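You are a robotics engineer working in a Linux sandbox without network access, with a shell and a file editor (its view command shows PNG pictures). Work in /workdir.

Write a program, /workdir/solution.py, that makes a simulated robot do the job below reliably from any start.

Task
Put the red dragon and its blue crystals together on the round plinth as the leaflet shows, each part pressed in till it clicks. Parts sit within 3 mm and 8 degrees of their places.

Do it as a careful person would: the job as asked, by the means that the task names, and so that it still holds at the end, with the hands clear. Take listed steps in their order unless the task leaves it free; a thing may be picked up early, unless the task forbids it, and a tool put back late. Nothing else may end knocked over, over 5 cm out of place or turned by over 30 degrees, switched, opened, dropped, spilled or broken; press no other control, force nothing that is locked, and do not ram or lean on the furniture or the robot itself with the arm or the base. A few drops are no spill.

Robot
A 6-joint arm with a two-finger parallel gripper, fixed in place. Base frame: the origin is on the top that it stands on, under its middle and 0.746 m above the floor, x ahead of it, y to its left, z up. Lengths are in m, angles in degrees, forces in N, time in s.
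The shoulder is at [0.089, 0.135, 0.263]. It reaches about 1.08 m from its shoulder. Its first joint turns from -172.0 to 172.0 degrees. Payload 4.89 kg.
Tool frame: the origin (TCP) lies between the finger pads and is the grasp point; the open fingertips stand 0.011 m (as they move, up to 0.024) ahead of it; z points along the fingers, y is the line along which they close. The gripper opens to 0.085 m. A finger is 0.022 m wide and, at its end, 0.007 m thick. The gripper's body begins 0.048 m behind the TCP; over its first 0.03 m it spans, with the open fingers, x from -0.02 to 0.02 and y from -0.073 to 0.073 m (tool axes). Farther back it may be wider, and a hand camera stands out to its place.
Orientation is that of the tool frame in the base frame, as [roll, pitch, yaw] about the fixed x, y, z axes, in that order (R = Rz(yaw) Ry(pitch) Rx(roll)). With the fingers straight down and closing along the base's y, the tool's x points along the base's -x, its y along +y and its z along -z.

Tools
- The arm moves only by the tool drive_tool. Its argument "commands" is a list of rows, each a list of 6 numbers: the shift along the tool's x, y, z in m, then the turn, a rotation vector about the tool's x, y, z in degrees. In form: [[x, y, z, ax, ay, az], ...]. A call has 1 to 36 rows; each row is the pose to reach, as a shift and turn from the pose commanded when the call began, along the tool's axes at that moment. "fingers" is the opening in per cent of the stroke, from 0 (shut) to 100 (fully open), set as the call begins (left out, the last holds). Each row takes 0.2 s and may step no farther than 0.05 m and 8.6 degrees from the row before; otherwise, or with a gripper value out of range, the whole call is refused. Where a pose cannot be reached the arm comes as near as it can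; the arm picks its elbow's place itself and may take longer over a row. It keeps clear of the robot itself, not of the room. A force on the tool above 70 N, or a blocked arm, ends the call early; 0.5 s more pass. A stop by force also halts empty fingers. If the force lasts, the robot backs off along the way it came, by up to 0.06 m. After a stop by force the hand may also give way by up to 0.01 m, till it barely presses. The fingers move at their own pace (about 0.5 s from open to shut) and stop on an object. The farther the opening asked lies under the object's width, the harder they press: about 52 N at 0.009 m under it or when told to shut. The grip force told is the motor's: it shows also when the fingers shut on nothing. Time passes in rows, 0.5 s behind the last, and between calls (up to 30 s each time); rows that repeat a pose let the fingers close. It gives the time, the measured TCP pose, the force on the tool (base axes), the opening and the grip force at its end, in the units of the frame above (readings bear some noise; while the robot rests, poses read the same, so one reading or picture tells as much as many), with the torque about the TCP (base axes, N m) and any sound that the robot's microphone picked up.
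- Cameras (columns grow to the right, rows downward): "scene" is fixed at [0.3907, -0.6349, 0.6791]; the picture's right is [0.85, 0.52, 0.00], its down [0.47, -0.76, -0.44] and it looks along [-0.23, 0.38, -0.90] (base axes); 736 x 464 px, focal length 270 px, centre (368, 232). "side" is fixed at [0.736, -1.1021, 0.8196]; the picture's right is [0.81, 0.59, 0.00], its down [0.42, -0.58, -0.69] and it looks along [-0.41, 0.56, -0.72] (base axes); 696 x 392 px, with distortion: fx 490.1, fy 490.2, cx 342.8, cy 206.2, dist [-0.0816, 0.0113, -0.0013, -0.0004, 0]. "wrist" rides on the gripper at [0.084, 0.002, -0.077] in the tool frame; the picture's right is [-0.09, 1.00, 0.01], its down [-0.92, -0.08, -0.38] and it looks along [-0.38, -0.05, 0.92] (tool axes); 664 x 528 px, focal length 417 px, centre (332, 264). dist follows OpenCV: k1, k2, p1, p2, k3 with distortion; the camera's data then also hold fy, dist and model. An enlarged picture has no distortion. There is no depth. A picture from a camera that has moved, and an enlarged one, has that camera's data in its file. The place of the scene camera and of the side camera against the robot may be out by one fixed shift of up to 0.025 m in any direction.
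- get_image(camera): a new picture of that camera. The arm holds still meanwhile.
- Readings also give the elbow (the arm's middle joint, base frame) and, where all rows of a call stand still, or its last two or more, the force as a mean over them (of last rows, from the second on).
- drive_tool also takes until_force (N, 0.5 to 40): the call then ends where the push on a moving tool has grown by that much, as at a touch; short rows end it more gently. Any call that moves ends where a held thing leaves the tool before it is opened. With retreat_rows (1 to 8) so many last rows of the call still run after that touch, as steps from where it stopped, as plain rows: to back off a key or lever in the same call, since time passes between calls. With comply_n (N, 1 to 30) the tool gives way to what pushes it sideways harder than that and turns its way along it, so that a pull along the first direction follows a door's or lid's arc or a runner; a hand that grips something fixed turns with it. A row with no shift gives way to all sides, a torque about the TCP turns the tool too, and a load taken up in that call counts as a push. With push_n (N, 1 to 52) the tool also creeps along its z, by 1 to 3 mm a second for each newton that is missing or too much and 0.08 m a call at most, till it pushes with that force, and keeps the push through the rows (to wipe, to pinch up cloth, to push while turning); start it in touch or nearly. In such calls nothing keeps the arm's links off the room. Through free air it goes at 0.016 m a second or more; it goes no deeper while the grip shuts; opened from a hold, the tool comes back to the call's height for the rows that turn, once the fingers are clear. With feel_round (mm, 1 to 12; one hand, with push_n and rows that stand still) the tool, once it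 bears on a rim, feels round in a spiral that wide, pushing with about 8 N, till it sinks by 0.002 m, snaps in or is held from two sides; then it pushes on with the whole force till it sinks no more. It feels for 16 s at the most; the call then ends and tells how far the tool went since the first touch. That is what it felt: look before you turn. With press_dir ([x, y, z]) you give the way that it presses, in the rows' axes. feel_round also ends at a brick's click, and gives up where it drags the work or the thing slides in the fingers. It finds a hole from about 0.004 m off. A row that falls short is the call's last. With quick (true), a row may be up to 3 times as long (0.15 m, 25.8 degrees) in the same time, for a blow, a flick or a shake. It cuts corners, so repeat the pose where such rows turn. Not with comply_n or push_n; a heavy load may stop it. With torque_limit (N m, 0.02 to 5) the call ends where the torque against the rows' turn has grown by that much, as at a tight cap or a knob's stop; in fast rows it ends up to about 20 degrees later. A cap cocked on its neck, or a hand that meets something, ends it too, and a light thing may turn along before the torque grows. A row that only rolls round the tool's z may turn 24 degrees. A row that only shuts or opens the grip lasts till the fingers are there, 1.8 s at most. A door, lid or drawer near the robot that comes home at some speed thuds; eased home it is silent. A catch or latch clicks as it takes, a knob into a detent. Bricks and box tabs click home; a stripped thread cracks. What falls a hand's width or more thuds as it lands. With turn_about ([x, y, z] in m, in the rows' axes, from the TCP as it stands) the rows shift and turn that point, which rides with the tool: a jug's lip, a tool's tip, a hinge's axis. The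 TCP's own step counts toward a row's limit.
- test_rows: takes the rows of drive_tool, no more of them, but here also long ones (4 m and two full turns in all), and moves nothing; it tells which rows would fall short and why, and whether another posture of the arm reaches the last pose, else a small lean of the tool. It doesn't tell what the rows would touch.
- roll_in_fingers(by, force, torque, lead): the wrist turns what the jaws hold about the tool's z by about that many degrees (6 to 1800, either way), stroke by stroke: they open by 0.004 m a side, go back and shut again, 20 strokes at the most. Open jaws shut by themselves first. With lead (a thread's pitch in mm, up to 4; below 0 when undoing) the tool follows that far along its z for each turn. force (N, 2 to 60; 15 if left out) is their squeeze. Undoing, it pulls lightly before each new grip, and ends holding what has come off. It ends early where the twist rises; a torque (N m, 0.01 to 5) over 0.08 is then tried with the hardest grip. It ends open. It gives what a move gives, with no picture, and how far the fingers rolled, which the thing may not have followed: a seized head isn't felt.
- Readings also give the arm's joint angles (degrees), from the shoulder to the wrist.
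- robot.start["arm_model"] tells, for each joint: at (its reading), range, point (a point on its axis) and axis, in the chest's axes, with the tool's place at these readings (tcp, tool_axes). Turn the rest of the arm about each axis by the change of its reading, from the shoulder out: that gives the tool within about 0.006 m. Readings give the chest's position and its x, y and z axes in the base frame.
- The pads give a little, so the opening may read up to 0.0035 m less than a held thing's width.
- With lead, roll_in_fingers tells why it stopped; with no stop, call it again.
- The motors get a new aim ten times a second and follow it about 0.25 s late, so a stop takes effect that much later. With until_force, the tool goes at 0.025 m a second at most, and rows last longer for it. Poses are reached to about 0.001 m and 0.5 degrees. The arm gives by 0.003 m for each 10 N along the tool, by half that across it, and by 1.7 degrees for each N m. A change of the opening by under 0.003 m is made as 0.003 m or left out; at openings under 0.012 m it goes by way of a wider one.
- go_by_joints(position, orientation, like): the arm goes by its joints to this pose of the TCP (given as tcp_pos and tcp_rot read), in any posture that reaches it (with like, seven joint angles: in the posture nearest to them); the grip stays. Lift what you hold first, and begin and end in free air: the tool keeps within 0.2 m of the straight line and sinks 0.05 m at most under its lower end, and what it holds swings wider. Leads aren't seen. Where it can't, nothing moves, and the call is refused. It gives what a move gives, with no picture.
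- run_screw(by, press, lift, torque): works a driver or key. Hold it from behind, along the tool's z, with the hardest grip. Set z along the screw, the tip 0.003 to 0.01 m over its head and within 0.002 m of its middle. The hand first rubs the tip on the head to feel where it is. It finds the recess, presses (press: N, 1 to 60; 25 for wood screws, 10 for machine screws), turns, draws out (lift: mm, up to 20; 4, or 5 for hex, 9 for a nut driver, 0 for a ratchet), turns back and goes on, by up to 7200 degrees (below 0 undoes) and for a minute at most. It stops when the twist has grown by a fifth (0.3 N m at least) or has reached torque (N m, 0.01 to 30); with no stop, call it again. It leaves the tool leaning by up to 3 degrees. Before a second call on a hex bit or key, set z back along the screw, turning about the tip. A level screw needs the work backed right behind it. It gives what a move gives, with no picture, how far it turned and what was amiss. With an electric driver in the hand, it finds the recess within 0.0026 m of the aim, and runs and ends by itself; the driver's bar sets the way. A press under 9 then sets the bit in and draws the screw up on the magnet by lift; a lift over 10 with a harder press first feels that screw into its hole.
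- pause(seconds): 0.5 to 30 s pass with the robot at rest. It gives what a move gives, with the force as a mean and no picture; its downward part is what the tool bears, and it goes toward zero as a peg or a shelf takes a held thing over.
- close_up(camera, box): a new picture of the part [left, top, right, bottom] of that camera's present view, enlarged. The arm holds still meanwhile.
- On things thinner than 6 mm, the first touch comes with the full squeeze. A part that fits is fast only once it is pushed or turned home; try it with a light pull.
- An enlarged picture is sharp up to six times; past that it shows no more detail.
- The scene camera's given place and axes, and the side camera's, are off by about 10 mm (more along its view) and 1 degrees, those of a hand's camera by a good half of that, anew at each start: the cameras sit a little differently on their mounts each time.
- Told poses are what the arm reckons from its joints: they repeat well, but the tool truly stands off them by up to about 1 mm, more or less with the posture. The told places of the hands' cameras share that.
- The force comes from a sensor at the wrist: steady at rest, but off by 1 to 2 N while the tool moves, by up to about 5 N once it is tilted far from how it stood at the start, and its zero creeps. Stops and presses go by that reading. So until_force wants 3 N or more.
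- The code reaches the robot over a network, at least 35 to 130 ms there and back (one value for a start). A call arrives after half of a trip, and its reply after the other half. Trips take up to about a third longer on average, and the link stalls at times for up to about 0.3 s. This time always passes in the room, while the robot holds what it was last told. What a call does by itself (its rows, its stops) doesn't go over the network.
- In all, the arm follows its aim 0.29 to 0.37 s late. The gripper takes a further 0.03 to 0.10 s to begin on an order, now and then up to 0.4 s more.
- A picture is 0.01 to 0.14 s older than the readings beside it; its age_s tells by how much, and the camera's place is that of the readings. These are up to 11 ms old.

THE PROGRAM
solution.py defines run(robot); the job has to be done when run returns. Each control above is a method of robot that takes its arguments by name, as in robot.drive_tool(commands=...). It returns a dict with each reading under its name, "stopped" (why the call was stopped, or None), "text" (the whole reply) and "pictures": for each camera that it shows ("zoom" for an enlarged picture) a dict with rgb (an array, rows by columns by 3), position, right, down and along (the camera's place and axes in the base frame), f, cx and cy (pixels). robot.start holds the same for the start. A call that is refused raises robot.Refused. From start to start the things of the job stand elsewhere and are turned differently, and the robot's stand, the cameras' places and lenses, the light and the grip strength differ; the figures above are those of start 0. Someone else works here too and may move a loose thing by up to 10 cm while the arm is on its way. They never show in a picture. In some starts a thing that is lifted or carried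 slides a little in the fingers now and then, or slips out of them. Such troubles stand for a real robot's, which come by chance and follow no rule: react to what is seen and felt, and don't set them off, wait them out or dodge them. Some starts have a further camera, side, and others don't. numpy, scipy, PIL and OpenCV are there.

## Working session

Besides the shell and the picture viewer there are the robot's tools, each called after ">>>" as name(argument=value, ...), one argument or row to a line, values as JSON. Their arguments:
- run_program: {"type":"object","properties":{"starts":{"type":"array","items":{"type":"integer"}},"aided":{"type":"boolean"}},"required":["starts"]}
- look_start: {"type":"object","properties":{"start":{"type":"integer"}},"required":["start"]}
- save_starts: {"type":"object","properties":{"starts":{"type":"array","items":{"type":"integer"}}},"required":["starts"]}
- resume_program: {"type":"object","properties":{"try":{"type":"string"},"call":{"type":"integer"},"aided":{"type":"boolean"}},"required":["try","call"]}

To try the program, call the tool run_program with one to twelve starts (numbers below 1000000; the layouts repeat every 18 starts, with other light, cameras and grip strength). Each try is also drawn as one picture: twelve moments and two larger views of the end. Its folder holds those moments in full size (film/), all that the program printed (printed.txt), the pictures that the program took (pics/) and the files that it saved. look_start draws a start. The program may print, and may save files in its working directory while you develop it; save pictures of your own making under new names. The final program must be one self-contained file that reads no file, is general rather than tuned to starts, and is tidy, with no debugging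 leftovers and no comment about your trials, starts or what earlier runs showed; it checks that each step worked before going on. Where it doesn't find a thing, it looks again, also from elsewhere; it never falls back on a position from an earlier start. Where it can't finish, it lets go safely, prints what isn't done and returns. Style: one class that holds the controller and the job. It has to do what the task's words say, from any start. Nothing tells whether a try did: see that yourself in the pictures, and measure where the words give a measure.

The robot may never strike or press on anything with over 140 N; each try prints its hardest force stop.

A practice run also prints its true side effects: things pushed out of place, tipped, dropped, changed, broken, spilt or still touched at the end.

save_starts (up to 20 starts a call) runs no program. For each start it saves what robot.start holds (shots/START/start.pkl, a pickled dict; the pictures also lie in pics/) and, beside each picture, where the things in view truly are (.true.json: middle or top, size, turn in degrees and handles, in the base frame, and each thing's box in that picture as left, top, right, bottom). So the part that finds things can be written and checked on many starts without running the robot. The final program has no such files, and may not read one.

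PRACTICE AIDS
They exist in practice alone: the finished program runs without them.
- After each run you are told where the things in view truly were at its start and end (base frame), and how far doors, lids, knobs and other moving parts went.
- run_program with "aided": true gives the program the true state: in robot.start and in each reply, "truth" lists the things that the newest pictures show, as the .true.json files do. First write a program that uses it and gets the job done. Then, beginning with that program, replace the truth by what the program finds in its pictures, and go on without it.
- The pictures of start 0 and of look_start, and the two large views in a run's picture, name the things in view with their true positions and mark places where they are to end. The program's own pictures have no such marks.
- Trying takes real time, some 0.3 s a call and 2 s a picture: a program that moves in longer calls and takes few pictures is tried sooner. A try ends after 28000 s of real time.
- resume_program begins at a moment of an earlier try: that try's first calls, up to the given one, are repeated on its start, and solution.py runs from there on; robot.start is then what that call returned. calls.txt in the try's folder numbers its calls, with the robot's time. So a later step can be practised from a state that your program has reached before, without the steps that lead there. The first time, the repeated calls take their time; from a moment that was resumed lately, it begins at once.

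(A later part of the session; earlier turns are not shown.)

```bash
cd /workdir && cat src/g_arm.py src/h_room.py src/i_grasp.py
```

```text
# ---------------------------------------------------------------- the arm and the hand

SHOULDER = np.array([0.06, 0.0, 0.263])
UPPER_ARM, FOREARM, WRIST_ASIDE, WRIST_LINK, HAND = 0.425, 0.392, 0.134, 0.1, 0.2419


def joints_at(T):
    """Joint angles for tool poses, with the elbow up; NaN where the arm doesn't reach."""
    wrist = T[..., :3, 3] - HAND * T[..., :3, 2] - SHOULDER
    with np.errstate(invalid="ignore"):
        pan = np.arctan2(wrist[..., 1], wrist[..., 0]) - np.arcsin(WRIST_ASIDE / length(wrist[..., :2]))
        out = np.stack([np.cos(pan), np.sin(pan), 0 * pan], -1)
        aside = np.cross(UP, out)
        link = unit(np.cross(T[..., :3, 2], aside))
        wrist = wrist - WRIST_LINK * link
        far, high = (wrist * out).sum(-1), wrist[..., 2]
        elbow = np.arccos((far ** 2 + high ** 2 - UPPER_ARM ** 2 - FOREARM ** 2) / (2 * UPPER_ARM * FOREARM))
    lift = np.arctan2(far, high) - np.arctan2(FOREARM * np.sin(elbow), UPPER_ARM + FOREARM * np.cos(elbow))
    return np.degrees(np.stack([
        pan, lift, elbow, lift + elbow + np.arctan2(link[..., 2], (link * out).sum(-1)),
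        np.radians(angle(T[..., :3, 2], aside)),
        np.arctan2((link * T[..., :3, 1]).sum(-1), -(link * T[..., :3, 0]).sum(-1))], -1))


def joint_room(joints):
    """Degrees left before a joint ends or the arm meets itself or its stand's pole; negative beyond that."""
    pan, lift, elbow, pitch, swing, roll = np.moveaxis(joints, -1, 0)
    pole = (complex(*POLE) * MM - complex(*SHOULDER[:2])) * np.exp(-1j * np.radians(pan))
    bend = UPPER_ARM * np.sin(np.radians(lift))
    wrist = bend + FOREARM * np.sin(np.radians(lift + elbow))
    to_pole = np.min([abs(pole - bend) - 0.098, abs(pole - wrist + 0.04j) - 0.095,
                      abs(pole - np.clip(pole.real, bend, wrist)) - 0.087], 0)
    return np.nan_to_num(np.min([
        np.degrees(to_pole / abs(pole)), pan + 135, 118 - pan, lift + 12, 100 - lift, elbow - 14, 157 - elbow,
        pitch + 20, 260 - pitch, swing - 24, 141 - swing, np.maximum(108 - swing, 103 - abs(pitch - 120)),
        171 - abs(roll)], 0), nan=-90)


def arm_at(joints):
    """Tool poses for joint angles, and the corners of the arm from the shoulder to the flange."""
    pan, lift, elbow, pitch, swing, roll = np.radians(np.moveaxis(joints, -1, 0))[..., None]
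    out = np.concatenate([np.cos(pan), np.sin(pan), 0 * pan], -1)
    aside = np.cross(UP, out)
    link = out * np.cos(pitch - lift - elbow) + UP * np.sin(pitch - lift - elbow)
    z = aside * np.cos(swing) + np.cross(aside, link) * np.sin(swing)
    y = link * np.sin(roll) - np.cross(z, link) * np.cos(roll)
    bend = SHOULDER + UPPER_ARM * (out * np.sin(lift) + UP * np.cos(lift))
    wrist = bend + FOREARM * (out * np.sin(lift + elbow) + UP * np.cos(lift + elbow))
    middle = wrist + WRIST_ASIDE * aside + WRIST_LINK * link
    T = np.zeros(pan.shape[:-1] + (4, 4)) + np.eye(4)
    T[..., :3, :] = np.stack([np.cross(y, z), y, z, middle + HAND * z], -1)
    return T, np.stack([SHOULDER + WRIST_ASIDE * aside, bend + WRIST_ASIDE * aside, bend, wrist,
                        wrist + WRIST_ASIDE * aside, middle, middle + 0.07 * z], -2)


def fingertip(gap):
    """How far the fingertips stand ahead of the TCP at an opening."""
    return np.sqrt(0.0575 ** 2 - (gap / 2 - 0.0057) ** 2) - 0.033


def hand_solids(gap):
    """Pads, finger links, palm, camera and the box opposite it, with x as the line along which the fingers close."""
    x, z = gap / 2 / MM, fingertip(gap) / MM
    far = np.hypot(x - 5.1, z + 32.5)
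    swing = np.arctan2(z + 32.5, x - 5.1) - np.arccos((far ** 2 + 31.8 ** 2 - 48 ** 2) / (2 * far * 31.8))
    knee = [30.6 + 31.8 * np.cos(swing), 0, -88 + 31.8 * np.sin(swing)]
    return [("block", BLACK, BOTH, [[x + 3.75, 0, z - 37.5, 3.75, 11], [x + 3.75, 0, z, 3.75, 11]]),
            ("block", BLACK, BOTH, [[x + 22, 0, z - 56, 8, 7.5], [x + 13, 0, z - 45, 12, 7.5],
                                    [x + 9, 0, z - 32, 5, 7.5], [x + 8, 0, z - 6, 3.5, 7.5]]),
            ("bar", BLACK, BOTH, [[13.2, 0, -77.5, 6, 19.5], [x * 1.08 + 7, 0, z - 40.5, 5.5, 19.5]]),
            ("bar", BLACK, BOTH, [knee + [8, 13.5], [x + 24.5, 0, z - 47, 6, 13.5]]),
            ("bar", BLACK, BOTH, [[30.6, 0, -83.5, 7, 7], knee + [7, 13]]),
            ("block", BLACK, ONE, [[0, 0, -100, 42, 30], [0, 0, -78, 40, 20], [0, 0, -63, 20, 16]]),
            ("disc", BLACK, ONE, [[0, 0, -190, 44], [0, 0, -140, 40], [0, 0, -90, 38]]),
            ("bar", BLACK, ONE, [[0, -101, -126, 16, 16], [0, -83, -80, 16, 16]]),
            ("bar", BLACK, ONE, [[0, -35, -138, 10, 7], [0, -88, -108, 10, 7]]),
            ("block", BLACK, ONE, [[0, 46, -135, 22, 15], [0, 46, -88, 22, 15]])]


def hand_mesh(gap, pieces=slice(None)):
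    mesh = mesh_of(hand_solids(gap)[pieces])
    mesh.points = moved(turn(90 * UP), mesh.points)
    return mesh
# ---------------------------------------------------------------- keeping clear of things

def thinned(points, step):
    return points[np.unique(np.floor(points / step) @ [1, 1e4, 1e8], return_index=True)[1]]


def surface(mesh, step):
    """Points all over a mesh, about a step apart."""
    corners = mesh.points[mesh.faces]
    areas = length(np.cross(corners[:, 1] - corners[:, 0], corners[:, 2] - corners[:, 0])) / 2
    face = spread(np.ceil(2 * areas / step ** 2))[0]
    shares = np.random.default_rng(2).dirichlet((0.7, 0.7, 0.7), len(face))
    return thinned(np.r_[mesh.points, np.einsum("nk,nkd->nd", shares, corners[face])], step)


def filled(solids):
    """Solids with their sheets as the fingers meet them: somewhat thicker, and without scallops."""
    for kind, colour, sides, rows in solids:
        if kind == "sheet":
            rows = np.array(rows)[ConvexHull(np.array(rows)[:, ::2]).vertices]
            yield kind, colour, sides, rows + [0, 1.8, 0]
        yield kind, colour, sides, rows


@cache
def model_of(name, scale):
    return Record(mesh=mesh_of(SOLIDS[name], scale),
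                  skin=surface(mesh_of(filled(SOLIDS[name]), scale), {"stand": 12, "leaflet": 5}.get(name, 2) * MM))


@cache
def hand_balls(gap):
    """Balls (x, y, z, radius) that fill the hand at an opening."""
    x, z = gap / 2 / MM, fingertip(gap) / MM
    rim = [(y, z - 1) for y in range(-10, 11, 5)] + [(y, z - back) for y in (-10, 10) for back in (6, 12, 20, 30)]
    balls = [[side * (x + out), y, ahead, 1] for side in BOTH for out in (1, 6.5) for y, ahead in rim]
    counts = (5, 4), (6, 2), (5, 4), (4, 2), (3, 2), (2, 3), (4, 1), (3, 1), (5, 1), (3, 2)
    for piece, ((kind, _, sides, rows), (along, across)) in enumerate(zip(hand_solids(gap), counts)):
        stations = (np.arange(along) + 0.5) / along * (len(rows) - 1)
        for row in np.array([np.interp(stations, range(len(rows)), column) for column in np.transpose(rows)]).T:
            radius = min(row[3:])
            balls += [[side * (row[0] + k * (row[3] - radius)), row[1] + k * (row[-1] - radius), row[2],
                       radius * (1.25 if piece > 2 and kind != "disc" else 1)]
                      for side in sides for k in np.linspace(-1, 1, across)]
    return np.array(balls)[:, [1, 0, 2, 3]] * [-MM, MM, MM, MM]


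def arm_balls(joints):
    corners = arm_at(joints)[1]
    aside, link = unit(corners[:, 4] - corners[:, 3]), unit(corners[:, 5] - corners[:, 4])
    centres = [corners[:, int(k)] * (1 - k % 1) + corners[:, int(k) + 1] * (k % 1)
               for k in (0.6, 0.8, 1, 1.5, 2, 2.2, 2.4, 2.6, 2.8, 3, 3.5, 4, 4.5, 5, 5.8)]
    centres = np.stack(centres + [corners[:, 3] - 0.02 * aside, corners[:, 4] - 0.02 * link], 1)
    return np.concatenate([centres, np.full_like(centres[..., :1], 0.068)], -1)


def cloud_of(points, step):
    """Points, with a search tree for exact distances to them and a grid of rough ones."""
    cells = np.round((points - points.min(0)) / step).astype(int)
    empty = np.ones(cells.max(0) + 1, bool)
    empty[tuple(cells.T)] = False
    return Record(tree=cKDTree(points, balanced_tree=False), corner=points.min(0), step=step,
                  rough=ndimage.distance_transform_edt(empty, step).astype(np.float32))


@lru_cache(3)
def cloud_around(things):
    return cloud_of(np.concatenate([moved(np.reshape(T, (4, 4)), model_of(name, scale).skin)
                                    for name, scale, T in things]), 0.01)


def distance_to(cloud, balls, most):
    """For each set of balls, how far it is from a cloud, up to most."""
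    at = (balls[..., :3] - cloud.corner) / cloud.step
    cells = (at + 0.5).astype(int).clip(0, np.array(cloud.rough.shape) - 1)
    at -= cells
    far = np.sqrt(cloud.rough[cells[..., 0], cells[..., 1], cells[..., 2]] ** 2
                  + np.einsum("...i,...i", at, at) * cloud.step ** 2) - balls[..., 3]
    slack, least = 1.4 * cloud.step, far.min(1, keepdims=True)
    close = (far < np.minimum(most, least + slack) + slack) & (least > -slack)
    far[close] = cloud.tree.query(balls[close, :3])[0] - balls[close, 3]
    return np.minimum(far.min(1), most)


def carried(T, balls):
    centres = balls[..., :3] @ T[:, :3, :3].transpose(0, 2, 1) + T[:, None, :3, 3]
    return np.concatenate([centres, balls[..., 3:] + 0 * centres[..., :1]], -1)


def clearance(room, T, balls, most=0.015, floor=0.0):
    """For tool poses, how far the arm and the balls that ride with the tool are from everything; -1 out of reach."""
    joints, clear = joints_at(T), np.full(len(T), -1.0)
    slack = 3 * MM * joint_room(joints)
    reached = slack > 0
    balls = np.concatenate([carried(T, balls)[reached], arm_balls(joints[reached])], 1)
    above = (balls[..., 2] - balls[..., 3]).min(1) - room.table - (floor + 0 * clear)[reached]
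    before = ((room.wall[:3, 3] - balls[..., :3]) @ room.wall[:3, 1] - balls[..., 3]).min(1)
    clear[reached] = np.min([slack[reached], above, before, distance_to(room.cloud, balls, most)], 0)
    return clear


def straight(A, B, step):
    """Tool poses from just after A to B."""
    distance, turned = apart(A, B)
    count = int(max(distance / step, turned / 7)) + 1
    return [shift((B[:3, 3] - A[:3, 3]) * k) @ A @ turn(turn_of(inverse(A) @ B) * k)
            for k in np.arange(1, count + 1) / count]


def sweep(A, B):
    """Close tool poses from A to B: the TCP goes straight and the hand turns as evenly moving joints would turn it."""
    a, b = joints_at(A), joints_at(B)
    turns = Rotation.from_matrix(arm_at(np.linspace(a, b, 21))[0][:, :3, :3])
    count = int(max(apart(A, B)[0] / 0.013, np.degrees((turns[1:] * turns[:-1].inv()).magnitude().max()) * 8)) + 2
    T = arm_at(np.linspace(a, b, count))[0]
    T[:, :3, 3] = np.linspace(A[:3, 3], B[:3, 3], count)
    return T


def route(room, start, goal, balls):
    """Sweeps that lead clear of everything from start to goal, or None."""
    ends, rng = np.array([start, goal]), np.random.default_rng(3)
    if np.isnan(joints_at(ends)).any():
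        return None
    at_ends = clearance(room, ends, balls)
    at_ends -= 0.3 * abs(at_ends) + 0.5 * MM

    def free(T):
        away = T[:, None, :3, 3] - ends[:, :3, 3]
        turned = length((T[:, None, :3, :3] - ends[:, :3, :3]).reshape(-1, 2, 9))
        needed = np.minimum((at_ends + 0.1 * np.maximum(length(away) - 0.04, 0) + 0.01 * turned).min(1), 0.012)
        floor = np.clip(2 * (length(away[..., :2]).min(1) - 0.04), 0, room.floor)
        return clearance(room, T, balls, floor=floor) >= needed

    stops = [shift(UP * rise) @ T @ shift(-UP * back) for T in (start, goal) for back in (0, 0.04, 0.08)
             for rise in (0, 0.03, 0.06, 0.1, 0.15, 0.2, 0.3) if rise or back]
    direct = sweep(start, goal)
    for share, size in zip(rng.uniform(-0.4, 1.4, 90).clip(0, 1), rng.random(90)):
        T = direct[round(share * (len(direct) - 1))]
        stops.append(shift((rng.normal(size=3) * 0.1 + 0.25 * UP * rng.random()) * size) @ T
                     @ turn(rng.normal(size=3) * 20 * size * (0 < share < 1)))
    stops, inward = np.array(stops), room.wall[:3, 1]
    over_table = stops[:, :3, 3] @ inward > min(room.edge, *ends[:, :3, 3] @ inward) - 0.005
    stops = np.r_[ends, stops[over_table & free(stops) & (joint_room(joints_at(stops)) > 0)]]
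    joints = joints_at(stops)
    costs = length(stops[:, None, :3, 3] - stops[:, :3, 3]) + length(joints[:, None] - joints) * MM + 0.04
    tested, nearness = {}, np.exp(-costs / 0.2)
    while len(tested) < 400:
        before = dijkstra(costs, indices=1, return_predecessors=True)[1]
        if before[0] < 0:
            break
        a, sweeps = 0, []
        while a != 1:
            b = before[a]
            if (a, b) not in tested:
                T = tested[a, b] = sweep(stops[a], stops[b])
                if not (free(T[::5]).all() and free(T).all() and abs(np.diff(joints_at(T), axis=0)).max() < 12):
                    costs[a, b] = costs[b, a] = 0
                    # Sweeps between stops near these two are likely to be blocked as well.
                    alike = np.outer(nearness[a], nearness[b])
                    costs += 0.05 * (alike + alike.T) * (costs > 0)
                    break
            sweeps.append(tested[a, b])
            a = b
        else:
            return sweeps
    return None
# ---------------------------------------------------------------- grasps and regrasps

OPEN = 0.085
PLAY = 8 * MM
STAND_OFF = 0.035


def round_holds(a, b, width, cost, firm=False):
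    """Holds from all sides on the middle of a round limb that runs from a to b."""
    along = unit(np.subtract(b, a))
    across = unit([1, 0, 0] - along * along[0])
    return [(np.add(a, b) / 2, moved(turn(along * k), across), width, cost, firm) for k in range(0, 180, 20)]


# Where a part can be held: middle, closing line, width (mm), cost, and whether the hold can press it home.
PEG_HOLDS = [((0, 0, -5.5), axis, 7.5, 2, False) for axis in ((1, 0, 0), (0, 1, 0))]
HOLDS = {
    "crystal": [((0, 0, z), axis, 21, cost, True) for axis in ((1, 0, 0), (0, 1, 0)) for z, cost in ((10, 0), (15, 1))]
               + round_holds((0, 0, 37), (0, 0, 45), 10.5, 3) + [((0, 0, 25), (0, 0, 1), 50, 5, False)],
    "body": [((0, -2.1, 63), (1, 0, 0), 46.5, 0, True)] + [hold for x in BOTH for hold in (
        ((16 * x, -2.1, 67), (0, 1, 0), 16, 1, False), ((17 * x, -2.1, 35.7), (0, 0, 1), 71.4, 1, False),
        ((24 * x, 39, 4.7), (0, 0, 1), 9.5, 4, False))],
    "tail": round_holds((0, 0, 2), (0, 1, 12), 20.5, 0, True) + round_holds((0.5, 9, 20), (1, 21, 23.3), 16.4, 0.5)
            + round_holds((1, 21, 23.3), (3.5, 35.6, 23.1), 14.6, 0.5)
            + round_holds((3, 35.6, 23), (9, 49.1, 23.4), 12.6, 1)
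            + round_holds((9.2, 49.7, 23), (21.4, 62.4, 29.2), 10.4, 1.5)
            + round_holds((22.5, 63, 29.5), (36, 67.5, 45), 9, 2.5) + PEG_HOLDS,
    "neck": [((0, -8.3, 38), (1, 0, 0), 19.5, 0, True), ((0, -8.3, 38), (0, 1, 0), 19.5, 0.5, True),
             ((0, -4, 21), (1, 0, 0), 21.3, 0.5, True), ((0, -4.6, 23), (0, 1, 0.3), 20.3, 1, True),
             ((0, -2, 18), (0, 0, 1), 56.7, 3, False)]
            + round_holds((0, -3, 18), (0, -6, 28), 21, 4) + PEG_HOLDS,
    "head": [((0, -3.5, 14), (1, 0, 0), 25, 0, True), ((0, -18, 14), (0, 1, -0.1), 58.3, 2, False)]
            + round_holds((0, -22, 16), (0, -40, 14.2), 14, 2) + PEG_HOLDS
            + [hold for x in BOTH for hold in round_holds((8.5 * x, 8, 25), (10.4 * x, 16, 32.7), 5.2, 4)],
}
for wing, x in zip(WINGS, (-1, 1)):
    HOLDS[wing] = [((4.5 * x, 0.8, 39), (0, 1, 0), 13, 0, True), ((10 * x, 0, 62), (0, 1, 0), 12.3, 2, False),
                   ((0, 0, 3), (1, 0, 0), 16, 2, False)] + PEG_HOLDS
    HOLDS[wing] += round_holds((2.8 * x, 0.7, 28), (6.4 * x, 0.8, 48), 13, 2)

# Which way is up, in a part's axes, when it rests on a table.
RESTS = {
    "crystal": [(0, 0, 1), (1, 0, 0), (-1, 0, 0), (0, 1, 0), (0, -1, 0)],
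    "body": [(0, 0, 1), (0.99, 0, -0.15), (-0.99, 0, -0.15)],
    "tail": [(0.96, -0.26, 0.1), (0.77, -0.1, -0.62)],
    "neck": [(0.99, -0.08, -0.09), (-0.99, -0.08, -0.09), (0, -0.96, -0.29)],
    "head": [(0.94, 0.19, 0.27), (-0.94, 0.19, 0.27), (0.97, 0.18, -0.15), (-0.97, 0.18, -0.15)],
    **{wing: [(0.08 * x, -1, -0.04), (-0.16 * x, 0.99, 0)] for wing, x in zip(WINGS, (-1, 1))},
}


@cache
def bulk_of(name, scale):
    """Points on a part, without its small trimmings."""
    solids = [solid for solid in filled(SOLIDS[name])
              if solid[1] != YELLOW and not (solid[1] == IVORY and len(solid[3]) == 2)]
    return surface(mesh_of(solids, scale), 1.5 * MM)


@cache
def grasps_of(name, scale):
    """Every way to hold a part: the tool's pose in the part's axes, the width, the cost and the hold's number."""
    cloud, found = cloud_of(bulk_of(name, scale), 1.5 * MM), []
    on_pad = [(depth, 0) for depth in (2, 4.5, 6.5, 9, 13)] + [
        (depth, aside * side) for depth, aside in ((2, 8), (3, 4), (5, 6), (7, 4), (10, 7)) for side in BOTH]
    roll, depth, aside = np.array([(np.radians(roll), *place) for roll in range(0, 360, 15) for place in on_pad]).T
    for number, (middle, axis, width, cost, firm) in enumerate(HOLDS[name]):
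        y, width = unit(axis), width * scale * MM
        down = unit(np.cross(y, np.cross(y, [1e-3, 0, 1])))
        z = np.outer(np.cos(roll), down) + np.outer(np.sin(roll), np.cross(y, down))
        T = np.tile(np.eye(4), (len(z), 1, 1))
        T[:, :3, :3] = np.stack([np.cross(y, z), y + 0 * z, z], -1)
        T[:, :3, 3] = (np.multiply(middle, scale) + T[:, :3, 0] * aside[:, None] + z * depth[:, None]) * MM
        T[:, :3, 3] -= z * fingertip(width)
        keep = np.arange(len(T))
        for play, back, least in ((0, 0, -1.6), (PLAY, 0, -0.3), (PLAY, 0.01, 1), (PLAY, 0.025, 1)):
            balls = carried(T[keep] @ shift(-back * UP), hand_balls(width + play))
            keep = keep[distance_to(cloud, balls, 2 * MM) > least * MM]
        cost = cost + 6 * np.exp(-(np.minimum(depth, 11 - abs(aside)) / 5.5) ** 2) + 0.04 * abs(aside)
        found += [(T[k] * [side, side, 1, 1], width, cost[k], firm, number) for k in keep for side in BOTH]
    return Record(**dict(zip(("pose", "width", "cost", "firm", "hold"), map(np.array, zip(*found)))))


def hold_costs(room, place, grips, widths, thorough):
    """How awkward it is to hold a part at a place in each way; only thorough costs regard what stands around."""
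    T = place @ grips
    slack = joint_room(joints_at(T))
    cost = np.where(slack > 1, (angle(T[:, :3, 2], -UP) / 60) ** 3 + 2 * np.exp(-abs(slack) / 8), np.inf)
    cost[T[:, 2, 2] > 0.1] = np.inf
    for width in np.unique(widths):
        some = np.flatnonzero((widths == width) & (cost < np.inf))
        balls = hand_balls(width + PLAY) + [0, 0, fingertip(width) - fingertip(width + PLAY), 0]
        clear = (T[some, 2, :3] @ balls[:, :3].T - balls[:, 3]).min(1) + T[some, 2, 3] - room.table
        for rise, back in ((0, 0), (0, STAND_OFF), (0.025, 0), (0, 0.015), (0.012, 0)) if thorough else ():
            free = clear > MM
            beside = shift(rise * UP) @ T[some[free]] @ shift(-back * UP)
            clear[free] = np.minimum(clear[free], clearance(room, beside, balls, 8 * MM))
        cost[some] += np.where(clear > MM, 2 * np.exp((1 - np.clip(clear / MM, 1, 8)) / 2), np.inf)
    return cost


def plan_moves(room, grasps, start, places, fit_to_end, doubts):
    """Find the cheapest chain of grasps and places that takes a part from its start to a place that is a goal.

    Returns each first grasp's total cost, and notes at each place the cost that is left from there."""
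    first = hold_costs(room, start, grasps.pose, grasps.width, True) + grasps.cost + doubts
    goals, fees = np.flatnonzero([place.goal for place in places]), np.array([place.fee for place in places])
    if np.isinf(first).all() or not len(goals):
        return first + np.inf
    costs = np.array([hold_costs(room, place.pose, grasps.pose, grasps.width, False) for place in places], np.float32)
    checked = set()
    while True:
        ending = costs[goals] + fees[goals, None]
        holding, target = np.where(fit_to_end, ending.min(0), np.inf), goals[ending.argmin(0)]
        done = np.ones(len(target), bool)
        for _ in range(5):
            taking = costs + (holding + grasps.cost + 3).astype(np.float32)
            left = taking.min(1) + fees
            putting = costs + left[:, None].astype(np.float32)
            better = putting.min(0) < holding
            holding, target = np.minimum(holding, putting.min(0)), np.where(better, putting.argmin(0), target)
            done &= ~better
        chain = [(first + holding).argmin()]
        while len(chain) < 6 and not done[chain[-1]]:
            chain.append(taking[target[chain[-1]]].argmin())
        unchecked = set(target[chain]) - checked
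        if not unchecked or np.isinf(first + holding).all():
            plan_moves.chain, plan_moves.checked = target[chain], len(checked)  #DEV
            for place, cost in zip(places, left):
                place.left = cost
            return first + holding
        for k in unchecked:
            costs[k] = hold_costs(room, places[k].pose, grasps.pose, grasps.width, True)
        checked |= unchecked
```

```bash
cd /workdir && sed -n 248,286p src/z_job.py; cat dev/sol_dev.py dev/devjob.py dev/core.py dev/lg.sh dev/f2.sh; nproc; free -g
```

```text
                return True
            centre = spot_plinth(self.look(), centre, 0.3).place
        return False

    def find_missing(self, views, near=None):
        """Look at every coloured lump that isn't accounted for, in ever more of the table, till no part is missing."""
        middle = moved(self.poses["leaflet"], [0, -0.33, 0])
        places = [moved(self.poses["leaflet"], [x, y, 0]) for y, row in ((-0.33, (-0.25, 0.25, 0, -0.5, 0.5)),
                                                                         (-0.05, (-0.4, 0.4))) for x in row]
        if near is not None:
            places = [near] + sorted(places, key=lambda place: length(place - near))
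        for place in [None] * bool(views) + places:
            if place is not None:
                views = views[-6:] + self.wide_views(place, 2)
            tried = []
            for blue in (False, True):
                while names := [name for name in self.missing() if (name == "crystal") == blue]:
                    lumps = [lump for lump in blobs(self.covered(views), middle, 0.7, blue)
                             if all(length(lump.centre - other) > 0.02 for other in tried)]
                    if not lumps or len(tried) > 9:
                        break
                    tried.append(lumps[0].centre)
                    self.identify(lumps[0], names, views)
            if not self.missing():
                return

    def wide_views(self, place, count):
        views = []
        for _ in islice(self.look_round(place, 0.05, 0.38, list(self.poses.keys() - {"stand", "leaflet"})), count):
            views.append(self.look())
        return views

    def identify(self, lump, names, wide):
        """Find out from close by which part a lump is and how it lies."""
        views = self.covered(self.views_of(lump.centre, np.clip(lump.radius + 0.035, 0.07, 0.11), 2))
        lumps = blobs(views + wide, np.r_[lump.centre[:2], self.table], 0.12, names == ["crystal"])
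        if len(views) < 2 or not lumps:
            return
        lump = max(lumps, key=lambda other: other.size / (0.02 + length(other.centre - lump.centre)) ** 2)
import sys,resource; sys.path.insert(0,'/workdir/dev')
from devjob import *
def run(robot):
    sys.stdout,out=open('log.txt','w'),sys.stdout
    try: Dbg(Count(robot)).run()
    except Exception: traceback.print_exc(file=sys.stdout)
    sys.stdout.flush(); sys.stdout=out; L=open('log.txt').readlines()
    print(L[-1][:150].strip(),'| setbacks',sum('SETBACK' in l for l in L),'MB',resource.getrusage(0).ru_maxrss//1000,'cpu',round(time.process_time()))
from data import *
import traceback
class Dbg(DragonBuilder):
    n=0; tag=''
    def read(s,r):
        s.t=r.get('t'); s.reply=r; super().read(r)
    def log(s,*a):
        print(f'[{s.t:.0f}s p{s.n}]',' '.join(' '.join(str(np.round(x,3) if isinstance(x,np.ndarray) else round(float(x),2) if isinstance(x,(float,np.floating)) else x) for x in a).split()),flush=True)
    def note(s,r,o):
        why=r['stopped'] or ('out of reach' in r['text'] and r['text'][:200])
        if why and 'until_force' not in o: s.log('stopped',str(why)[:110],r['wrist_force'])
        for l in r['text'].split('\n'):
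            if 'heard' in l: s.log(l,r['wrist_force'])
    def keep(s,v):
        tr=getattr(s.robot,'truth',None) or []; old=s.__dict__.setdefault('tr',{})
        for t in tr:
            n=t['name']; c=np.array(t['centre']); L=old.setdefault(n,[])
            if not s.held and all(length(c-x)>0.004 for x in L[-(2 if 'wing' in n else 1):]):
                if len(L)>=(2 if 'wing' in n else 1) and not ('wing' in n and any(length(c-x)<0.004 for x in L)): s.log('TRUE',n,L[-1],'->',c,t['yaw'],t.get('tilt'))
                L.append(c)
        v.truth=tr
        os.makedirs('views',exist_ok=True); s.n+=1; v.n=s.n
        pickle.dump(dict(vars(v),rgb=v.rgb.astype(np.uint8),cover=None,tag=s.tag,state=s.state()),open(f'views/{s.n:03d}.pkl','wb'))
    def state(s): return {k:v for k,v in vars(s).items() if k not in('robot','lens','reply','log')}
def loadview(folder,n,state=None):
    v=Record(**pickle.load(open(f'/workdir/runs/{folder}/views/{n:03d}.pkl','rb'))); st=state or v.state
    v.rgb=v.rgb.astype(np.float32)*st['white']; v.pose=nudged(v.told,st['camera_error'])
    v.cover=render(v,hand_mesh(v.gap,slice(5)),v.tool)[1].astype(np.float32); v.on_red=v.cover<0; return v
def offline(state):
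    d=Dbg.__new__(Dbg); d.__dict__.update(state); return d
def startno(): return int(os.getcwd().split('start')[-1])
NM={'wing':'right wing','wing2':'left wing'}
def from_db(s):
    D=db(); d=Dbg.__new__(Dbg); d.t=0; d.scale=D[s,'cal'][1]; d.table=D[s,'plinth'][2,3]; d.sizes={'stand':1.0}; d.mounted=[]; d.held=None; d.failures={n:[] for n in SEATS}; d.gap=0.085
    d.poses={'stand':np.eye(4),**{NM.get(n,n):D[s,n] for n in ['plinth','crystal','body','tail','wing','wing2','neck','head'] if (s,n) in D}}
    yaw=heading(d.poses['left wing'][:3,3]-d.poses['right wing'][:3,3])
    for w,r in zip(WINGS,RACKS): d.poses[r]=level([*d.poses[w][:2,3],d.table],yaw)
    t=tru(s).get('leaflet')
    d.poses['leaflet'],d.sizes['leaflet']=D[s,'leaflet'] if (s,'leaflet') in D else (level(t['centre'][:2]+[d.table],t['yaw']),t['size'][0]/.424) if t else (d.poses[RACKS[0]]@shift([.19,.25,0]),1.0)
    d.footprints=np.array([d.poses[n][:3,3] for n in SEATS if n in d.poses]); return d
class Count:
    def __init__(s,r): s.r=r; s.calls=0; s.truth=None; s.start=r.start; s.Refused=r.Refused
    def __getattr__(s,k):
        def f(**kw):
            s.calls+=1; r=getattr(s.r,k)(**kw); s.truth=r.get('truth'); return r
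        return f
def _cp(s,name):
    pickle.dump(dict(s.state(),lens=s.lens),open(f'state_{name.replace(" ","_")}.pkl','wb')); s.log('=== checkpoint',name,'call',s.robot.calls); s.tag=name
    if name==getattr(s,'stop_at',None): raise RuntimeError('dev stop')
Dbg.checkpoint=_cp
def loadstate(folder,name):
    d=offline(pickle.load(open(f'/workdir/runs/{folder}/state_{name.replace(" ","_")}.pkl','rb'))); d.stop_at=None; d.pressed=[]; d.clicks=len(d.mounted); return d
def resumed(robot,folder,name):
    d=loadstate(folder,name); d.robot=Count(robot); d.read(robot.start); return d
import os; os.environ["OMP_NUM_THREADS"]=os.environ["OPENBLAS_NUM_THREADS"]="1"
import glob,sys,pickle,time,os
for _f in sorted(glob.glob('/workdir/src/[a-z]_*.py')): exec(compile(open(_f).read(),_f,'exec'))
np.set_printoptions(precision=4,suppress=True,linewidth=200)
def mkview(p,fix=np.eye(4)):
    U,_,V=np.linalg.svd(np.stack([p['right'],p['down'],p['along']],1))
    told=pose(U@V,p['position'])
    return Record(doubt=0.3,rgb=p['rgb'].astype(np.float32),told=told,pose=told@fix,f=p['f'],centre=np.array([p['cx'],p['cy']])-0.5,cover=np.zeros(p['rgb'].shape[:2],np.float32),on_red=np.zeros(p['rgb'].shape[:2],bool),tag=p.get('tag'),tool=p.get('tool'),gap=p.get('gap'),camera=p.get('camera'))
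def overlay(view,items,up=1,crop=None):
    im=cv2.resize(view.rgb.clip(0,255).astype(np.uint8),None,fx=up,fy=up,interpolation=cv2.INTER_CUBIC)
    allp=[]
    for mesh,T in items:
        e=visible_edges(view,mesh,T,5000); u=(project(view,moved(T,e.points))+0.5)*up-0.5; allp.append(u)
        u=np.round(u).astype(int); im[u[:,1].clip(0,im.shape[0]-1),u[:,0].clip(0,im.shape[1]-1)]=(0,255,255)
    if crop:
        u=np.concatenate(allp) if sum(map(len,allp)) else np.array([[0,0],im.shape[1::-1]]); c=(u.min(0)+u.max(0))/2; h=(u.max(0)-u.min(0)).max()/2*1.15+5
        M=np.array([[crop/2/h,0,crop/2-c[0]*crop/2/h],[0,crop/2/h,crop/2-c[1]*crop/2/h]])
        im=cv2.warpAffine(cv2.resize(view.rgb.clip(0,255).astype(np.uint8),None,fx=up,fy=up),M,(crop,crop),flags=cv2.INTER_CUBIC)
        u=np.round(u@M[:,:2].T+M[:,2]).astype(int).clip(0,crop-1); im[u[:,1],u[:,0]]=(0,255,255)
    return im
sys.path.insert(0,'/workdir')
from mont import mont
def loadpic(f):
    import json
    from PIL import Image
    j=json.load(open(f[:-4]+'.json')); j['rgb']=np.array(Image.open(f).convert('RGB')); return j
#!/bin/bash
# compact log: press lines are summarised
python3 - "$@" <<'PY'
import sys,re,numpy as np
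pat=sys.argv[2] if len(sys.argv)>2 else '.'
P=[]
def flush():
    global P
    if P:
        a=np.array([[float(x) for x in re.findall(r'-?\d+\.?\d*',l.split('press')[1])] for l in P])
        l=f"    press n{len(a)} strokes {int(121-a[-1,0])//3} h {a[0,3]}->{a[-1,3]} xy {a[-1,1:3]} maxlat {np.hypot(a[:,4],a[:,5]).max():.1f} maxz {a[:,6].max()}"
        if re.search(pat,l): print(l)
    P=[]
for l in open(f'/workdir/runs/{sys.argv[1]}/log.txt'):
    if '] press ' in l: P.append(l); continue
    if 'heard' not in l: flush()
    if re.search(pat,l): print(l.rstrip()[:170])
flush()
PY
#!/bin/bash
# two processes over the given seeds
a=(); b=(); i=0; h=$(( ($#+1)/2 )); for s in "$@"; do if (( i<h )); then a+=($s); else b+=($s); fi; i=$((i+1)); done
cd /workdir/dev; timeout ${TMO:-560} python3 fake.py "${a[@]}" > /tmp/a.txt 2>&1 & timeout ${TMO:-560} python3 fake.py "${b[@]}" > /tmp/b.txt 2>&1; wait
2
               total        used        free      shared  buff/cache   available
Mem:               3           0           3           0           0           3
Swap:              0           0           0
```

```bash
cd /workdir && cat > dev/build.py <<'EOF'
import glob,re
doc='''"""Assemble the red dragon and its blue crystals on the round plinth.

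The hand camera is calibrated on the plinth; each part is then found by fitting a model of it to pictures, turned upright
by as many regrasps as it needs, and pressed into its seat till it clicks. Every step is checked by sight, touch or sound.
"""
'''
parts=[]
for f in sorted(glob.glob('/workdir/src/[a-z]_*.py')):
    parts.append(''.join(l for l in open(f) if not l.rstrip().endswith('#DEV')).strip('\n'))
txt=doc+'\n\n\n'.join(parts)+'\n'
compile(txt,'solution.py','exec')
assert 'self.log' not in txt and 'DEV' not in txt
open('/workdir/solution.py','w').write(txt)
print(len(txt.split('\n')),'lines; longest',max(map(len,txt.split('\n'))))
EOF
python3 dev/build.py && python3 -c "
import solution" && python3 -m pyflakes solution.py 2>&1 | head; cp -r src dev/src_v4; cp dev/sol_dev.py solution.py
```

```text
1843 lines; longest 127
python3.13: No module named pyflakes
```

>>> run_program(
  starts=[14,15,16,17,9,13],
  aided=true,
)

```text
start 14: the program ran to its end; ended at 1070 s after 773 calls; force stops 1, the hardest at 85 N; side effects: none; picture: runs/036_start14/film.png
truly, at the start (base frame, m): dragon plinth middle [0.207, -0.551, 0.01], turned 103.0 degrees; crystal cluster middle [0.216, -0.229, 0.006], turned 83.0 degrees; dragon body middle [0.243, -0.883, 0.021], turned -17.0 degrees; dragon tail middle [0.407, -0.798, 0.017], turned -143.0 degrees; dragon wing middle [0.153, -0.808, 0.062], turned 94.0 degrees; dragon wing middle [0.116, -0.329, 0.062], turned 94.0 degrees; dragon neck middle [0.076, -0.541, 0.006], turned -95.0 degrees; dragon head middle [0.356, -0.609, 0.006], turned 123.0 degrees
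truly, at the end (base frame, m): dragon plinth middle [0.207, -0.551, 0.01], turned 103.0 degrees; crystal cluster middle [0.246, -0.506, 0.039], turned -167.0 degrees; dragon body middle [0.199, -0.553, 0.051], turned 103.0 degrees; dragon tail middle [0.136, -0.551, 0.103], turned 100.0 degrees; dragon wing middle [0.211, -0.614, 0.126], turned 100.0 degrees; dragon wing middle [0.184, -0.493, 0.126], turned 104.0 degrees; dragon neck middle [0.231, -0.546, 0.103], turned 103.0 degrees; dragon head middle [0.248, -0.542, 0.144], turned 103.0 degrees; leaflet middle [-0.107, -0.509, 0.126], turned 98.0 degrees
The dragon and its crystals are mounted. | setbacks 1 MB 353 cpu 99

start 15: the program ran to its end; ended at 997 s after 694 calls; force stops 0; side effects: drake tail on the floor; picture: runs/036_start15/film.png
truly, at the start (base frame, m): dragon plinth middle [0.22, -0.514, 0.007], turned -90.0 degrees; crystal cluster middle [-0.022, -0.395, 0.003], turned 86.0 degrees; dragon body middle [0.02, -0.767, 0.019], turned -11.0 degrees; dragon tail middle [0.366, -0.757, 0.015], turned -57.0 degrees; dragon wing middle [0.107, -0.811, 0.062], turned 94.0 degrees; dragon wing middle [0.076, -0.326, 0.062], turned 94.0 degrees; dragon neck middle [0.073, -0.507, 0.003], turned -116.0 degrees; dragon head middle [0.238, -0.26, 0.003], turned -139.0 degrees
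truly, at the end (base frame, m): dragon plinth middle [0.22, -0.513, 0.007], turned -90.0 degrees; crystal cluster middle [0.169, -0.55, 0.038], turned 180.0 degrees; dragon body middle [0.228, -0.513, 0.051], turned -90.0 degrees; dragon tail middle [-0.084, -0.752, -0.725], turned -48.0 degrees; dragon wing middle [0.107, -0.811, 0.062], turned 94.0 degrees; dragon wing middle [0.076, -0.326, 0.062], turned 94.0 degrees; dragon neck middle [0.073, -0.507, 0.003], turned -116.0 degrees; dragon head middle [0.238, -0.26, 0.003], turned -139.0 degrees; leaflet middle [-0.171, -0.603, 0.121], turned 100.0 degrees
Stopped: the tail wasn't found. Not mounted: tail, right wing, left wing, neck, head. | setbacks 9 MB 369 cpu 86

start 16: the program ran to its end; ended at 965 s after 699 calls; force stops 0; side effects: none; picture: runs/036_start16/film.png
truly, at the start (base frame, m): dragon plinth middle [0.149, -0.526, 0.004], turned -124.0 degrees; crystal cluster middle [0.315, -0.499, 0.001], turned 166.0 degrees; dragon body middle [0.044, -0.772, 0.016], turned 180.0 degrees; dragon tail middle [0.24, -0.67, 0.012], turned -69.0 degrees; dragon wing middle [0.152, -0.781, 0.059], turned 95.0 degrees; dragon wing middle [0.113, -0.299, 0.059], turned 95.0 degrees; dragon neck middle [0.283, -0.398, 0.001], turned 18.0 degrees; dragon head middle [0.372, -0.528, 0.0], turned 169.0 degrees
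truly, at the end (base frame, m): dragon plinth middle [0.149, -0.526, 0.004], turned -124.0 degrees; crystal cluster middle [0.086, -0.529, 0.035], turned -34.0 degrees; dragon body middle [0.156, -0.531, 0.047], turned -124.0 degrees; dragon tail middle [0.199, -0.58, 0.102], turned -126.0 degrees; dragon wing middle [0.192, -0.478, 0.126], turned -125.0 degrees; dragon wing middle [0.121, -0.585, 0.126], turned -122.0 degrees; dragon neck middle [0.127, -0.512, 0.102], turned -124.0 degrees; dragon head middle [0.112, -0.502, 0.144], turned -124.0 degrees; leaflet middle [-0.142, -0.49, 0.131], turned 94.0 degrees
The dragon and its crystals are mounted. | setbacks 1 MB 355 cpu 83

start 17: the program ran to its end; ended at 1105 s after 782 calls; force stops 0; side effects: none; picture: runs/036_start17/film.png
truly, at the start (base frame, m): dragon plinth middle [0.234, -0.648, 0.009], turned -31.0 degrees; crystal cluster middle [-0.003, -0.433, 0.005], turned -150.0 degrees; dragon body middle [0.166, -0.859, 0.02], turned 140.0 degrees; dragon tail middle [0.326, -0.887, 0.016], turned 131.0 degrees; dragon wing middle [0.075, -0.823, 0.062], turned 86.0 degrees; dragon wing middle [0.11, -0.343, 0.062], turned 86.0 degrees; dragon neck middle [0.039, -0.561, 0.005], turned -130.0 degrees; dragon head middle [0.244, -0.501, 0.005], turned -104.0 degrees; leaflet middle [-0.169, -0.446, 0.123], turned 87.0 degrees
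truly, at the end (base frame, m): dragon plinth middle [0.234, -0.648, 0.009], turned -31.0 degrees; crystal cluster middle [0.239, -0.709, 0.039], turned 59.0 degrees; dragon body middle [0.238, -0.641, 0.051], turned -31.0 degrees; dragon tail middle [0.284, -0.596, 0.104], turned -33.0 degrees; dragon wing middle [0.185, -0.608, 0.127], turned -32.0 degrees; dragon wing middle [0.292, -0.673, 0.127], turned -29.0 degrees; dragon neck middle [0.221, -0.669, 0.104], turned -31.0 degrees; dragon head middle [0.212, -0.684, 0.145], turned -31.0 degrees
The dragon and its crystals are mounted. | setbacks 1 MB 371 cpu 96

start 9: the program ran to its end; ended at 1118 s after 767 calls; force stops 0; side effects: none; picture: runs/036_start9/film.png
truly, at the start (base frame, m): dragon plinth middle [0.205, -0.533, 0.009], turned 166.0 degrees; crystal cluster middle [0.263, -0.28, 0.005], turned 91.0 degrees; dragon body middle [0.276, -0.877, 0.021], turned 97.0 degrees; dragon tail middle [0.371, -0.533, 0.008], turned -127.0 degrees; dragon wing middle [0.152, -0.784, 0.066], turned 94.0 degrees; dragon wing middle [0.12, -0.297, 0.066], turned 94.0 degrees; dragon neck middle [0.063, -0.527, 0.005], turned -74.0 degrees; dragon head middle [0.421, -0.61, 0.005], turned 107.0 degrees
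truly, at the end (base frame, m): dragon plinth middle [0.204, -0.533, 0.009], turned 166.0 degrees; crystal cluster middle [0.18, -0.473, 0.041], turned -15.0 degrees; dragon body middle [0.202, -0.542, 0.054], turned 165.0 degrees; dragon tail middle [0.168, -0.601, 0.111], turned 163.0 degrees; dragon wing middle [0.266, -0.561, 0.136], turned 162.0 degrees; dragon wing middle [0.136, -0.526, 0.136], turned 167.0 degrees; dragon neck middle [0.211, -0.507, 0.111], turned 166.0 degrees; dragon head middle [0.216, -0.489, 0.155], turned 165.0 degrees
The dragon and its crystals are mounted. | setbacks 4 MB 359 cpu 112

start 13: the program ran to its end; ended at 922 s after 639 calls; force stops 0; side effects: drake tail on the floor; picture: runs/036_start13/film.png
truly, at the start (base frame, m): dragon plinth middle [0.237, -0.605, 0.012], turned 166.0 degrees; crystal cluster middle [0.045, -0.373, 0.008], turned 121.0 degrees; dragon body middle [0.035, -0.814, 0.024], turned -161.0 degrees; dragon tail middle [0.162, -0.91, 0.019], turned 53.0 degrees; dragon wing middle [0.115, -0.844, 0.068], turned 91.0 degrees; dragon wing middle [0.107, -0.356, 0.068], turned 91.0 degrees; dragon neck middle [0.052, -0.633, 0.008], turned -123.0 degrees; dragon head middle [0.266, -0.446, 0.007], turned -151.0 degrees; leaflet middle [-0.137, -0.736, 0.133], turned 90.0 degrees
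truly, at the end (base frame, m): dragon plinth middle [0.237, -0.605, 0.012], turned 166.0 degrees; crystal cluster middle [0.213, -0.545, 0.044], turned -103.0 degrees; dragon body middle [0.235, -0.614, 0.056], turned 166.0 degrees; dragon tail middle [0.522, -0.263, -0.72], turned 4.0 degrees; dragon wing middle [0.115, -0.844, 0.068], turned 91.0 degrees; dragon wing middle [0.107, -0.356, 0.068], turned 91.0 degrees; dragon neck middle [0.052, -0.633, 0.008], turned -123.0 degrees; dragon head middle [0.266, -0.446, 0.007], turned -151.0 degrees
Stopped: the tail wasn't found. Not mounted: tail, right wing, left wing, neck, head. | setbacks 6 MB 384 cpu 92
```

```bash
cd /workdir && dev/lg.sh 036_start15 | sed -n '/checkpoint crystal/,$p' | head -90; echo ==========; dev/lg.sh 036_start13 | sed -n '/checkpoint tail/,$p' | head -60
```

```text
[120s p26] === checkpoint crystal call 82
[134s p29] locate crystal 0.93 [0. 0.266] up [-0. 1. 0.01]
[134s p29] plan crystal 14.55 ['table', 'plinth'] () 0
[144s p29] grasp 1 z [ 0. -0.5 -0.87] tilt 59.0
[144s p29] TRUE crystal cluster [-0.022 -0.395 0.003] -> [ 0.009 -0.306 0.003] 86.0 89
[144s p30] pregrasp 0.01 [-0. -0. -0.]
[144s p30] SETBACK the crystal isn't where it was
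[157s p33] locate crystal 0.14 [ 0.084 140.763] up [-0.08 -0.77 -0.64]
[176s p37] try crystal 0.85 [ 0.009 -0.31 0.006] 53 0.02 0.03
[184s p39] locate crystal 0.9 [0. 0.095] up [-0. 1. 0.01]
[184s p39] plan crystal 16.94 ['table', 'plinth'] () 0
[194s p39] grasp 4 z [ 0. -0.5 -0.87] tilt 59.0
[194s p40] pregrasp 0.96 [ 0.4 -0.2 0. ]
[198s p40] gripped 11.5 10.41 [ 0. -1.6 1.1]
[201s p41] in hand 0.93 [-0.9 0.3 -1.3] [0.3 1. 0.4] gap 11.5
[211s p41] carried to table 8.19 up [0. 0. 1.] tilt 30.0
[212s p42] in hand 0.95 [ 0.4 -0.9 -0.3] [-1.2 -0.4 5.2] gap 11.3
[215s p43] in hand 0.94 [ 0.2 -0.4 -0. ] [-0.5 -0.1 0.4] gap 11.3
[218s p43] carried to table 8.17 up [0. 0. 1.] tilt 29.0
[219s p44] in hand 0.91 [-0.1 0. -0. ] [0.1 0.1 0.2] gap 11.3
    press n3 strokes 0 h -0.4->-0.4 xy [ 1.2 -0.1] maxlat 1.0 maxz 4.8
[233s p44] TRUE crystal cluster [ 0.009 -0.306 0.003] -> [ 0.336 -0.653 0.017] 90.0 0
[233s p45] plinth check 0.81 doubted []
[239s p47] locate crystal 0.97 [0.001 0.044] up [-0. 0. 1.]
[239s p47] plan crystal 4.49 ['plinth'] () 0
[248s p47] grasp 3 z [-0. 0. -1.] tilt 0.0
[248s p48] pregrasp 0.96 [ 0.1 -0.4 -0.2]
[252s p48] gripped 20.7 20.83 [0.8 0.1 0.3]
[255s p49] in hand 0.92 [-0.3 -0.1 -0. ] [ 0.1 0.1 -0.2] gap 20.7
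[262s p49] carried to plinth 0.91 up [0. 0. 1.] tilt 0.0
[264s p50] in hand 0.86 [-0. -0.4 -0.2] [-0.1 -0.2 0.1] gap 20.7
[264s p50] aim 0.9 [ 0.3 -0.5 0.1] 0.03
[272s p50] heard: snap [-2.6, 2.4, 15.0]
    press n6 strokes 0 h 1.1->-0.2 xy [-0.1 -0. ] maxlat 3.8 maxz 15.1
[281s p50] TRUE crystal cluster [ 0.336 -0.653 0.017] -> [ 0.169 -0.552 0.038] -180.0 0
[285s p52] locate crystal 0.94 [0.001 0.428] up [0. 0. 1.]
[285s p52] plinth after 0.85 [-0.4 0. -0. ]
[285s p52] SEATED crystal 1 [0. 0.2 0.1] [ 0.3 0.3 180. ]
[285s p52] === checkpoint body call 202
[295s p55] locate body 0.79 [0. 0.124] up [ 0.99 -0.01 -0.15]
[295s p55] plan body 15.98 ['table', 'table', 'plinth'] () 0
[301s p55] grasp 2 z [-0.97 -0.26 0. ] tilt 18.0
[301s p56] pregrasp 0.87 [ 0.1 -0.2 0.3]
[305s p56] gripped 70.8 70.82 [-0.4 -0.3 0.2]
[308s p57] in hand 0.83 [-0.1 -0.5 0.3] [-0. -0. -0.1] gap 70.8
[321s p57] carried to table 14.21 up [ 0.99 0. -0.15] tilt 17.0
[322s p58] in hand 0.77 [-0. 0.1 -0.1] [-0. -0.3 -0.4] gap 70.8
    press n8 strokes 0 h 0.3->0.0 xy [-2.1 -0.8] maxlat 4.1 maxz -0.2
[339s p58] TRUE dragon body [ 0.02 -0.767 0.019] -> [ 0.319 -0.654 0.019] -137.0 99
[339s p59] plinth check 0.85 doubted []
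[346s p61] locate body 0.84 [0. 0.469] up [ 0.99 -0. -0.16]
[346s p61] plan body 9.08 ['table', 'plinth'] () 0
[352s p61] grasp 1 z [-0.71 0. -0.71] tilt 54.0
[352s p62] pregrasp 0.73 [0.1 0. 0.4]
[356s p62] gripped 13.6 15.87 [ 0.7 -1.6 2.6]
[358s p63] in hand 0.63 [-0.1 2.4 -2.3] [ 1.8 -0.4 -0.3] gap 13.6
[358s p63] stopped stopped in row 8: the held thing left the tool; the commanded pose is now the measured one [0.8, -0.6, 0.4]
[361s p63] SETBACK the body slipped out of the fingers
[376s p67] try body 0.78 [ 0.315 -0.668 0.031] 775 0.06 0.12
[386s p69] locate body 0.86 [0. 0.192] up [ 0.99 -0. -0.16]
[386s p69] plan body 15.18 ['table', 'plinth', 'plinth'] () 0
[395s p69] grasp 2 z [-1. 0. 0.] tilt 9.0
[395s p70] pregrasp 0.8 [ 0.5 0.1 -0.3]
[399s p70] gripped 70.8 70.82 [ 0.1 -0.5 0.5]
[402s p71] in hand 0.74 [ 0.2 -0. -0.2] [ 0.1 -0.1 0.1] gap 70.8
[407s p71] carried to table 14.0 up [ 0.99 0. -0.15] tilt 8.0
[408s p72] in hand 0.71 [-0.2 0. 0.3] [-0. 0.2 -0.2] gap 70.8
    press n7 strokes 0 h 0.1->0.1 xy [-1.8 -0. ] maxlat 4.4 maxz -0.2
[425s p73] plinth check 0.85 doubted []
[432s p75] locate body 0.82 [0.002 0.656] up [ 0.99 -0. -0.15]
[432s p75] plan body 9.1 ['plinth', 'plinth'] () 0
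[443s p75] grasp 1 z [-0.71 0. -0.71] tilt 54.0
[443s p76] pregrasp 0.8 [ 0.3 -0.1 0.1]
[447s p76] gripped 14.0 15.87 [0.1 0. 2.1]
[449s p77] in hand 0.75 [ 0.1 1.6 -2. ] [ 1.3 -0.3 -0.4] gap 14.0
[458s p77] carried to plinth 3.92 up [ 0. -0. 1.] tilt 45.0
[460s p78] in hand 0.81 [ 4.9 -2.2 -2.7] [-1.1 -4.7 1. ] gap 13.6
[460s p78] aim 0.92 [0.3 0.1 0.1] 0.07
[462s p79] in hand 0.84 [-0. 0.5 -0.2] [ 0.1 -0. -0.1] gap 13.6
[465s p79] carried to plinth 4.06 up [-0. -0. 1.] tilt 50.0
[466s p80] in hand 0.82 [-0.2 -0.2 0. ] [-0. -0. 0.] gap 13.6
[466s p80] aim 0.92 [0.3 0. 0.2] 0.07
    press n5 strokes 0 h 1.3->1.2 xy [ 0.  -0.1] maxlat 1.6 maxz 7.2
[482s p80] TRUE dragon body [ 0.319 -0.654 0.019] -> [ 0.228 -0.514 0.052] -90.0 0
[482s p81] plinth check 0.91 doubted []
[488s p83] locate body 0.74 [0. 0.442] up [-0. 0. 1.]
[488s p83] plinth after 0.8 [ 0.3 -0.1 0.1]
[488s p83] SEATED body 1 [0.2 0. 1.4] [0.1 0.1 0.1]
[488s p83] plan body 0.41 ['plinth'] () 0
[496s p83] grasp 0 z [ 0. -0.26 -0.97] tilt 15.0
==========
[394s p59] === checkpoint tail call 273
[404s p62] locate tail 0.78 [0.001 0.523] up [ 0.96 -0.26 0.1 ]
[404s p62] plan tail 13.66 ['left rack', 'plinth'] () 0
[421s p62] grasp 50 z [-0.95 -0.17 -0.25] tilt 26.0
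[421s p63] pregrasp 0.0 [0. 0. 0.]
[425s p63] gripped 11.5 9.19 [ 0.2 0.8 -0.2]
[427s p64] in hand 0.0 [0. 0. 0.] [0. 0. 0.] gap 11.5
[438s p64] carried to left rack 10.44 up [0. 0. 1.] tilt 75.0
[439s p65] in hand 0.73 [ 0.6 1.3 -1.3] [1.6 1.8 2.1] gap 11.5
[439s p65] aim 0.92 [-0.1 0.2 -0.2] 0.03
[486s p65] heard: thud, thud, thud [-1.7, -0.5, 0.4]
    press n33 strokes 20 h 9.8->2.5 xy [7.1 1.4] maxlat 9.0 maxz 9.7
[490s p65] TRUE dragon tail [ 0.162 -0.91 0.019] -> [ 0.522 -0.263 -0.72 ] 4.0 84
[490s p66] plinth check 0.77 doubted []
[498s p68] locate tail 0.19 [ 0.047 58.412] up [0.19 0.79 0.58]
[570s p84] SETBACK the tail wasn't found
[639s p100] SETBACK the tail wasn't found
[712s p116] SETBACK the tail wasn't found
[782s p132] SETBACK the tail wasn't found
[850s p148] SETBACK the tail wasn't found
[918s p164] SETBACK the tail wasn't found
Stopped: the tail wasn't found. Not mounted: tail, right wing, left wing, neck, head.
```

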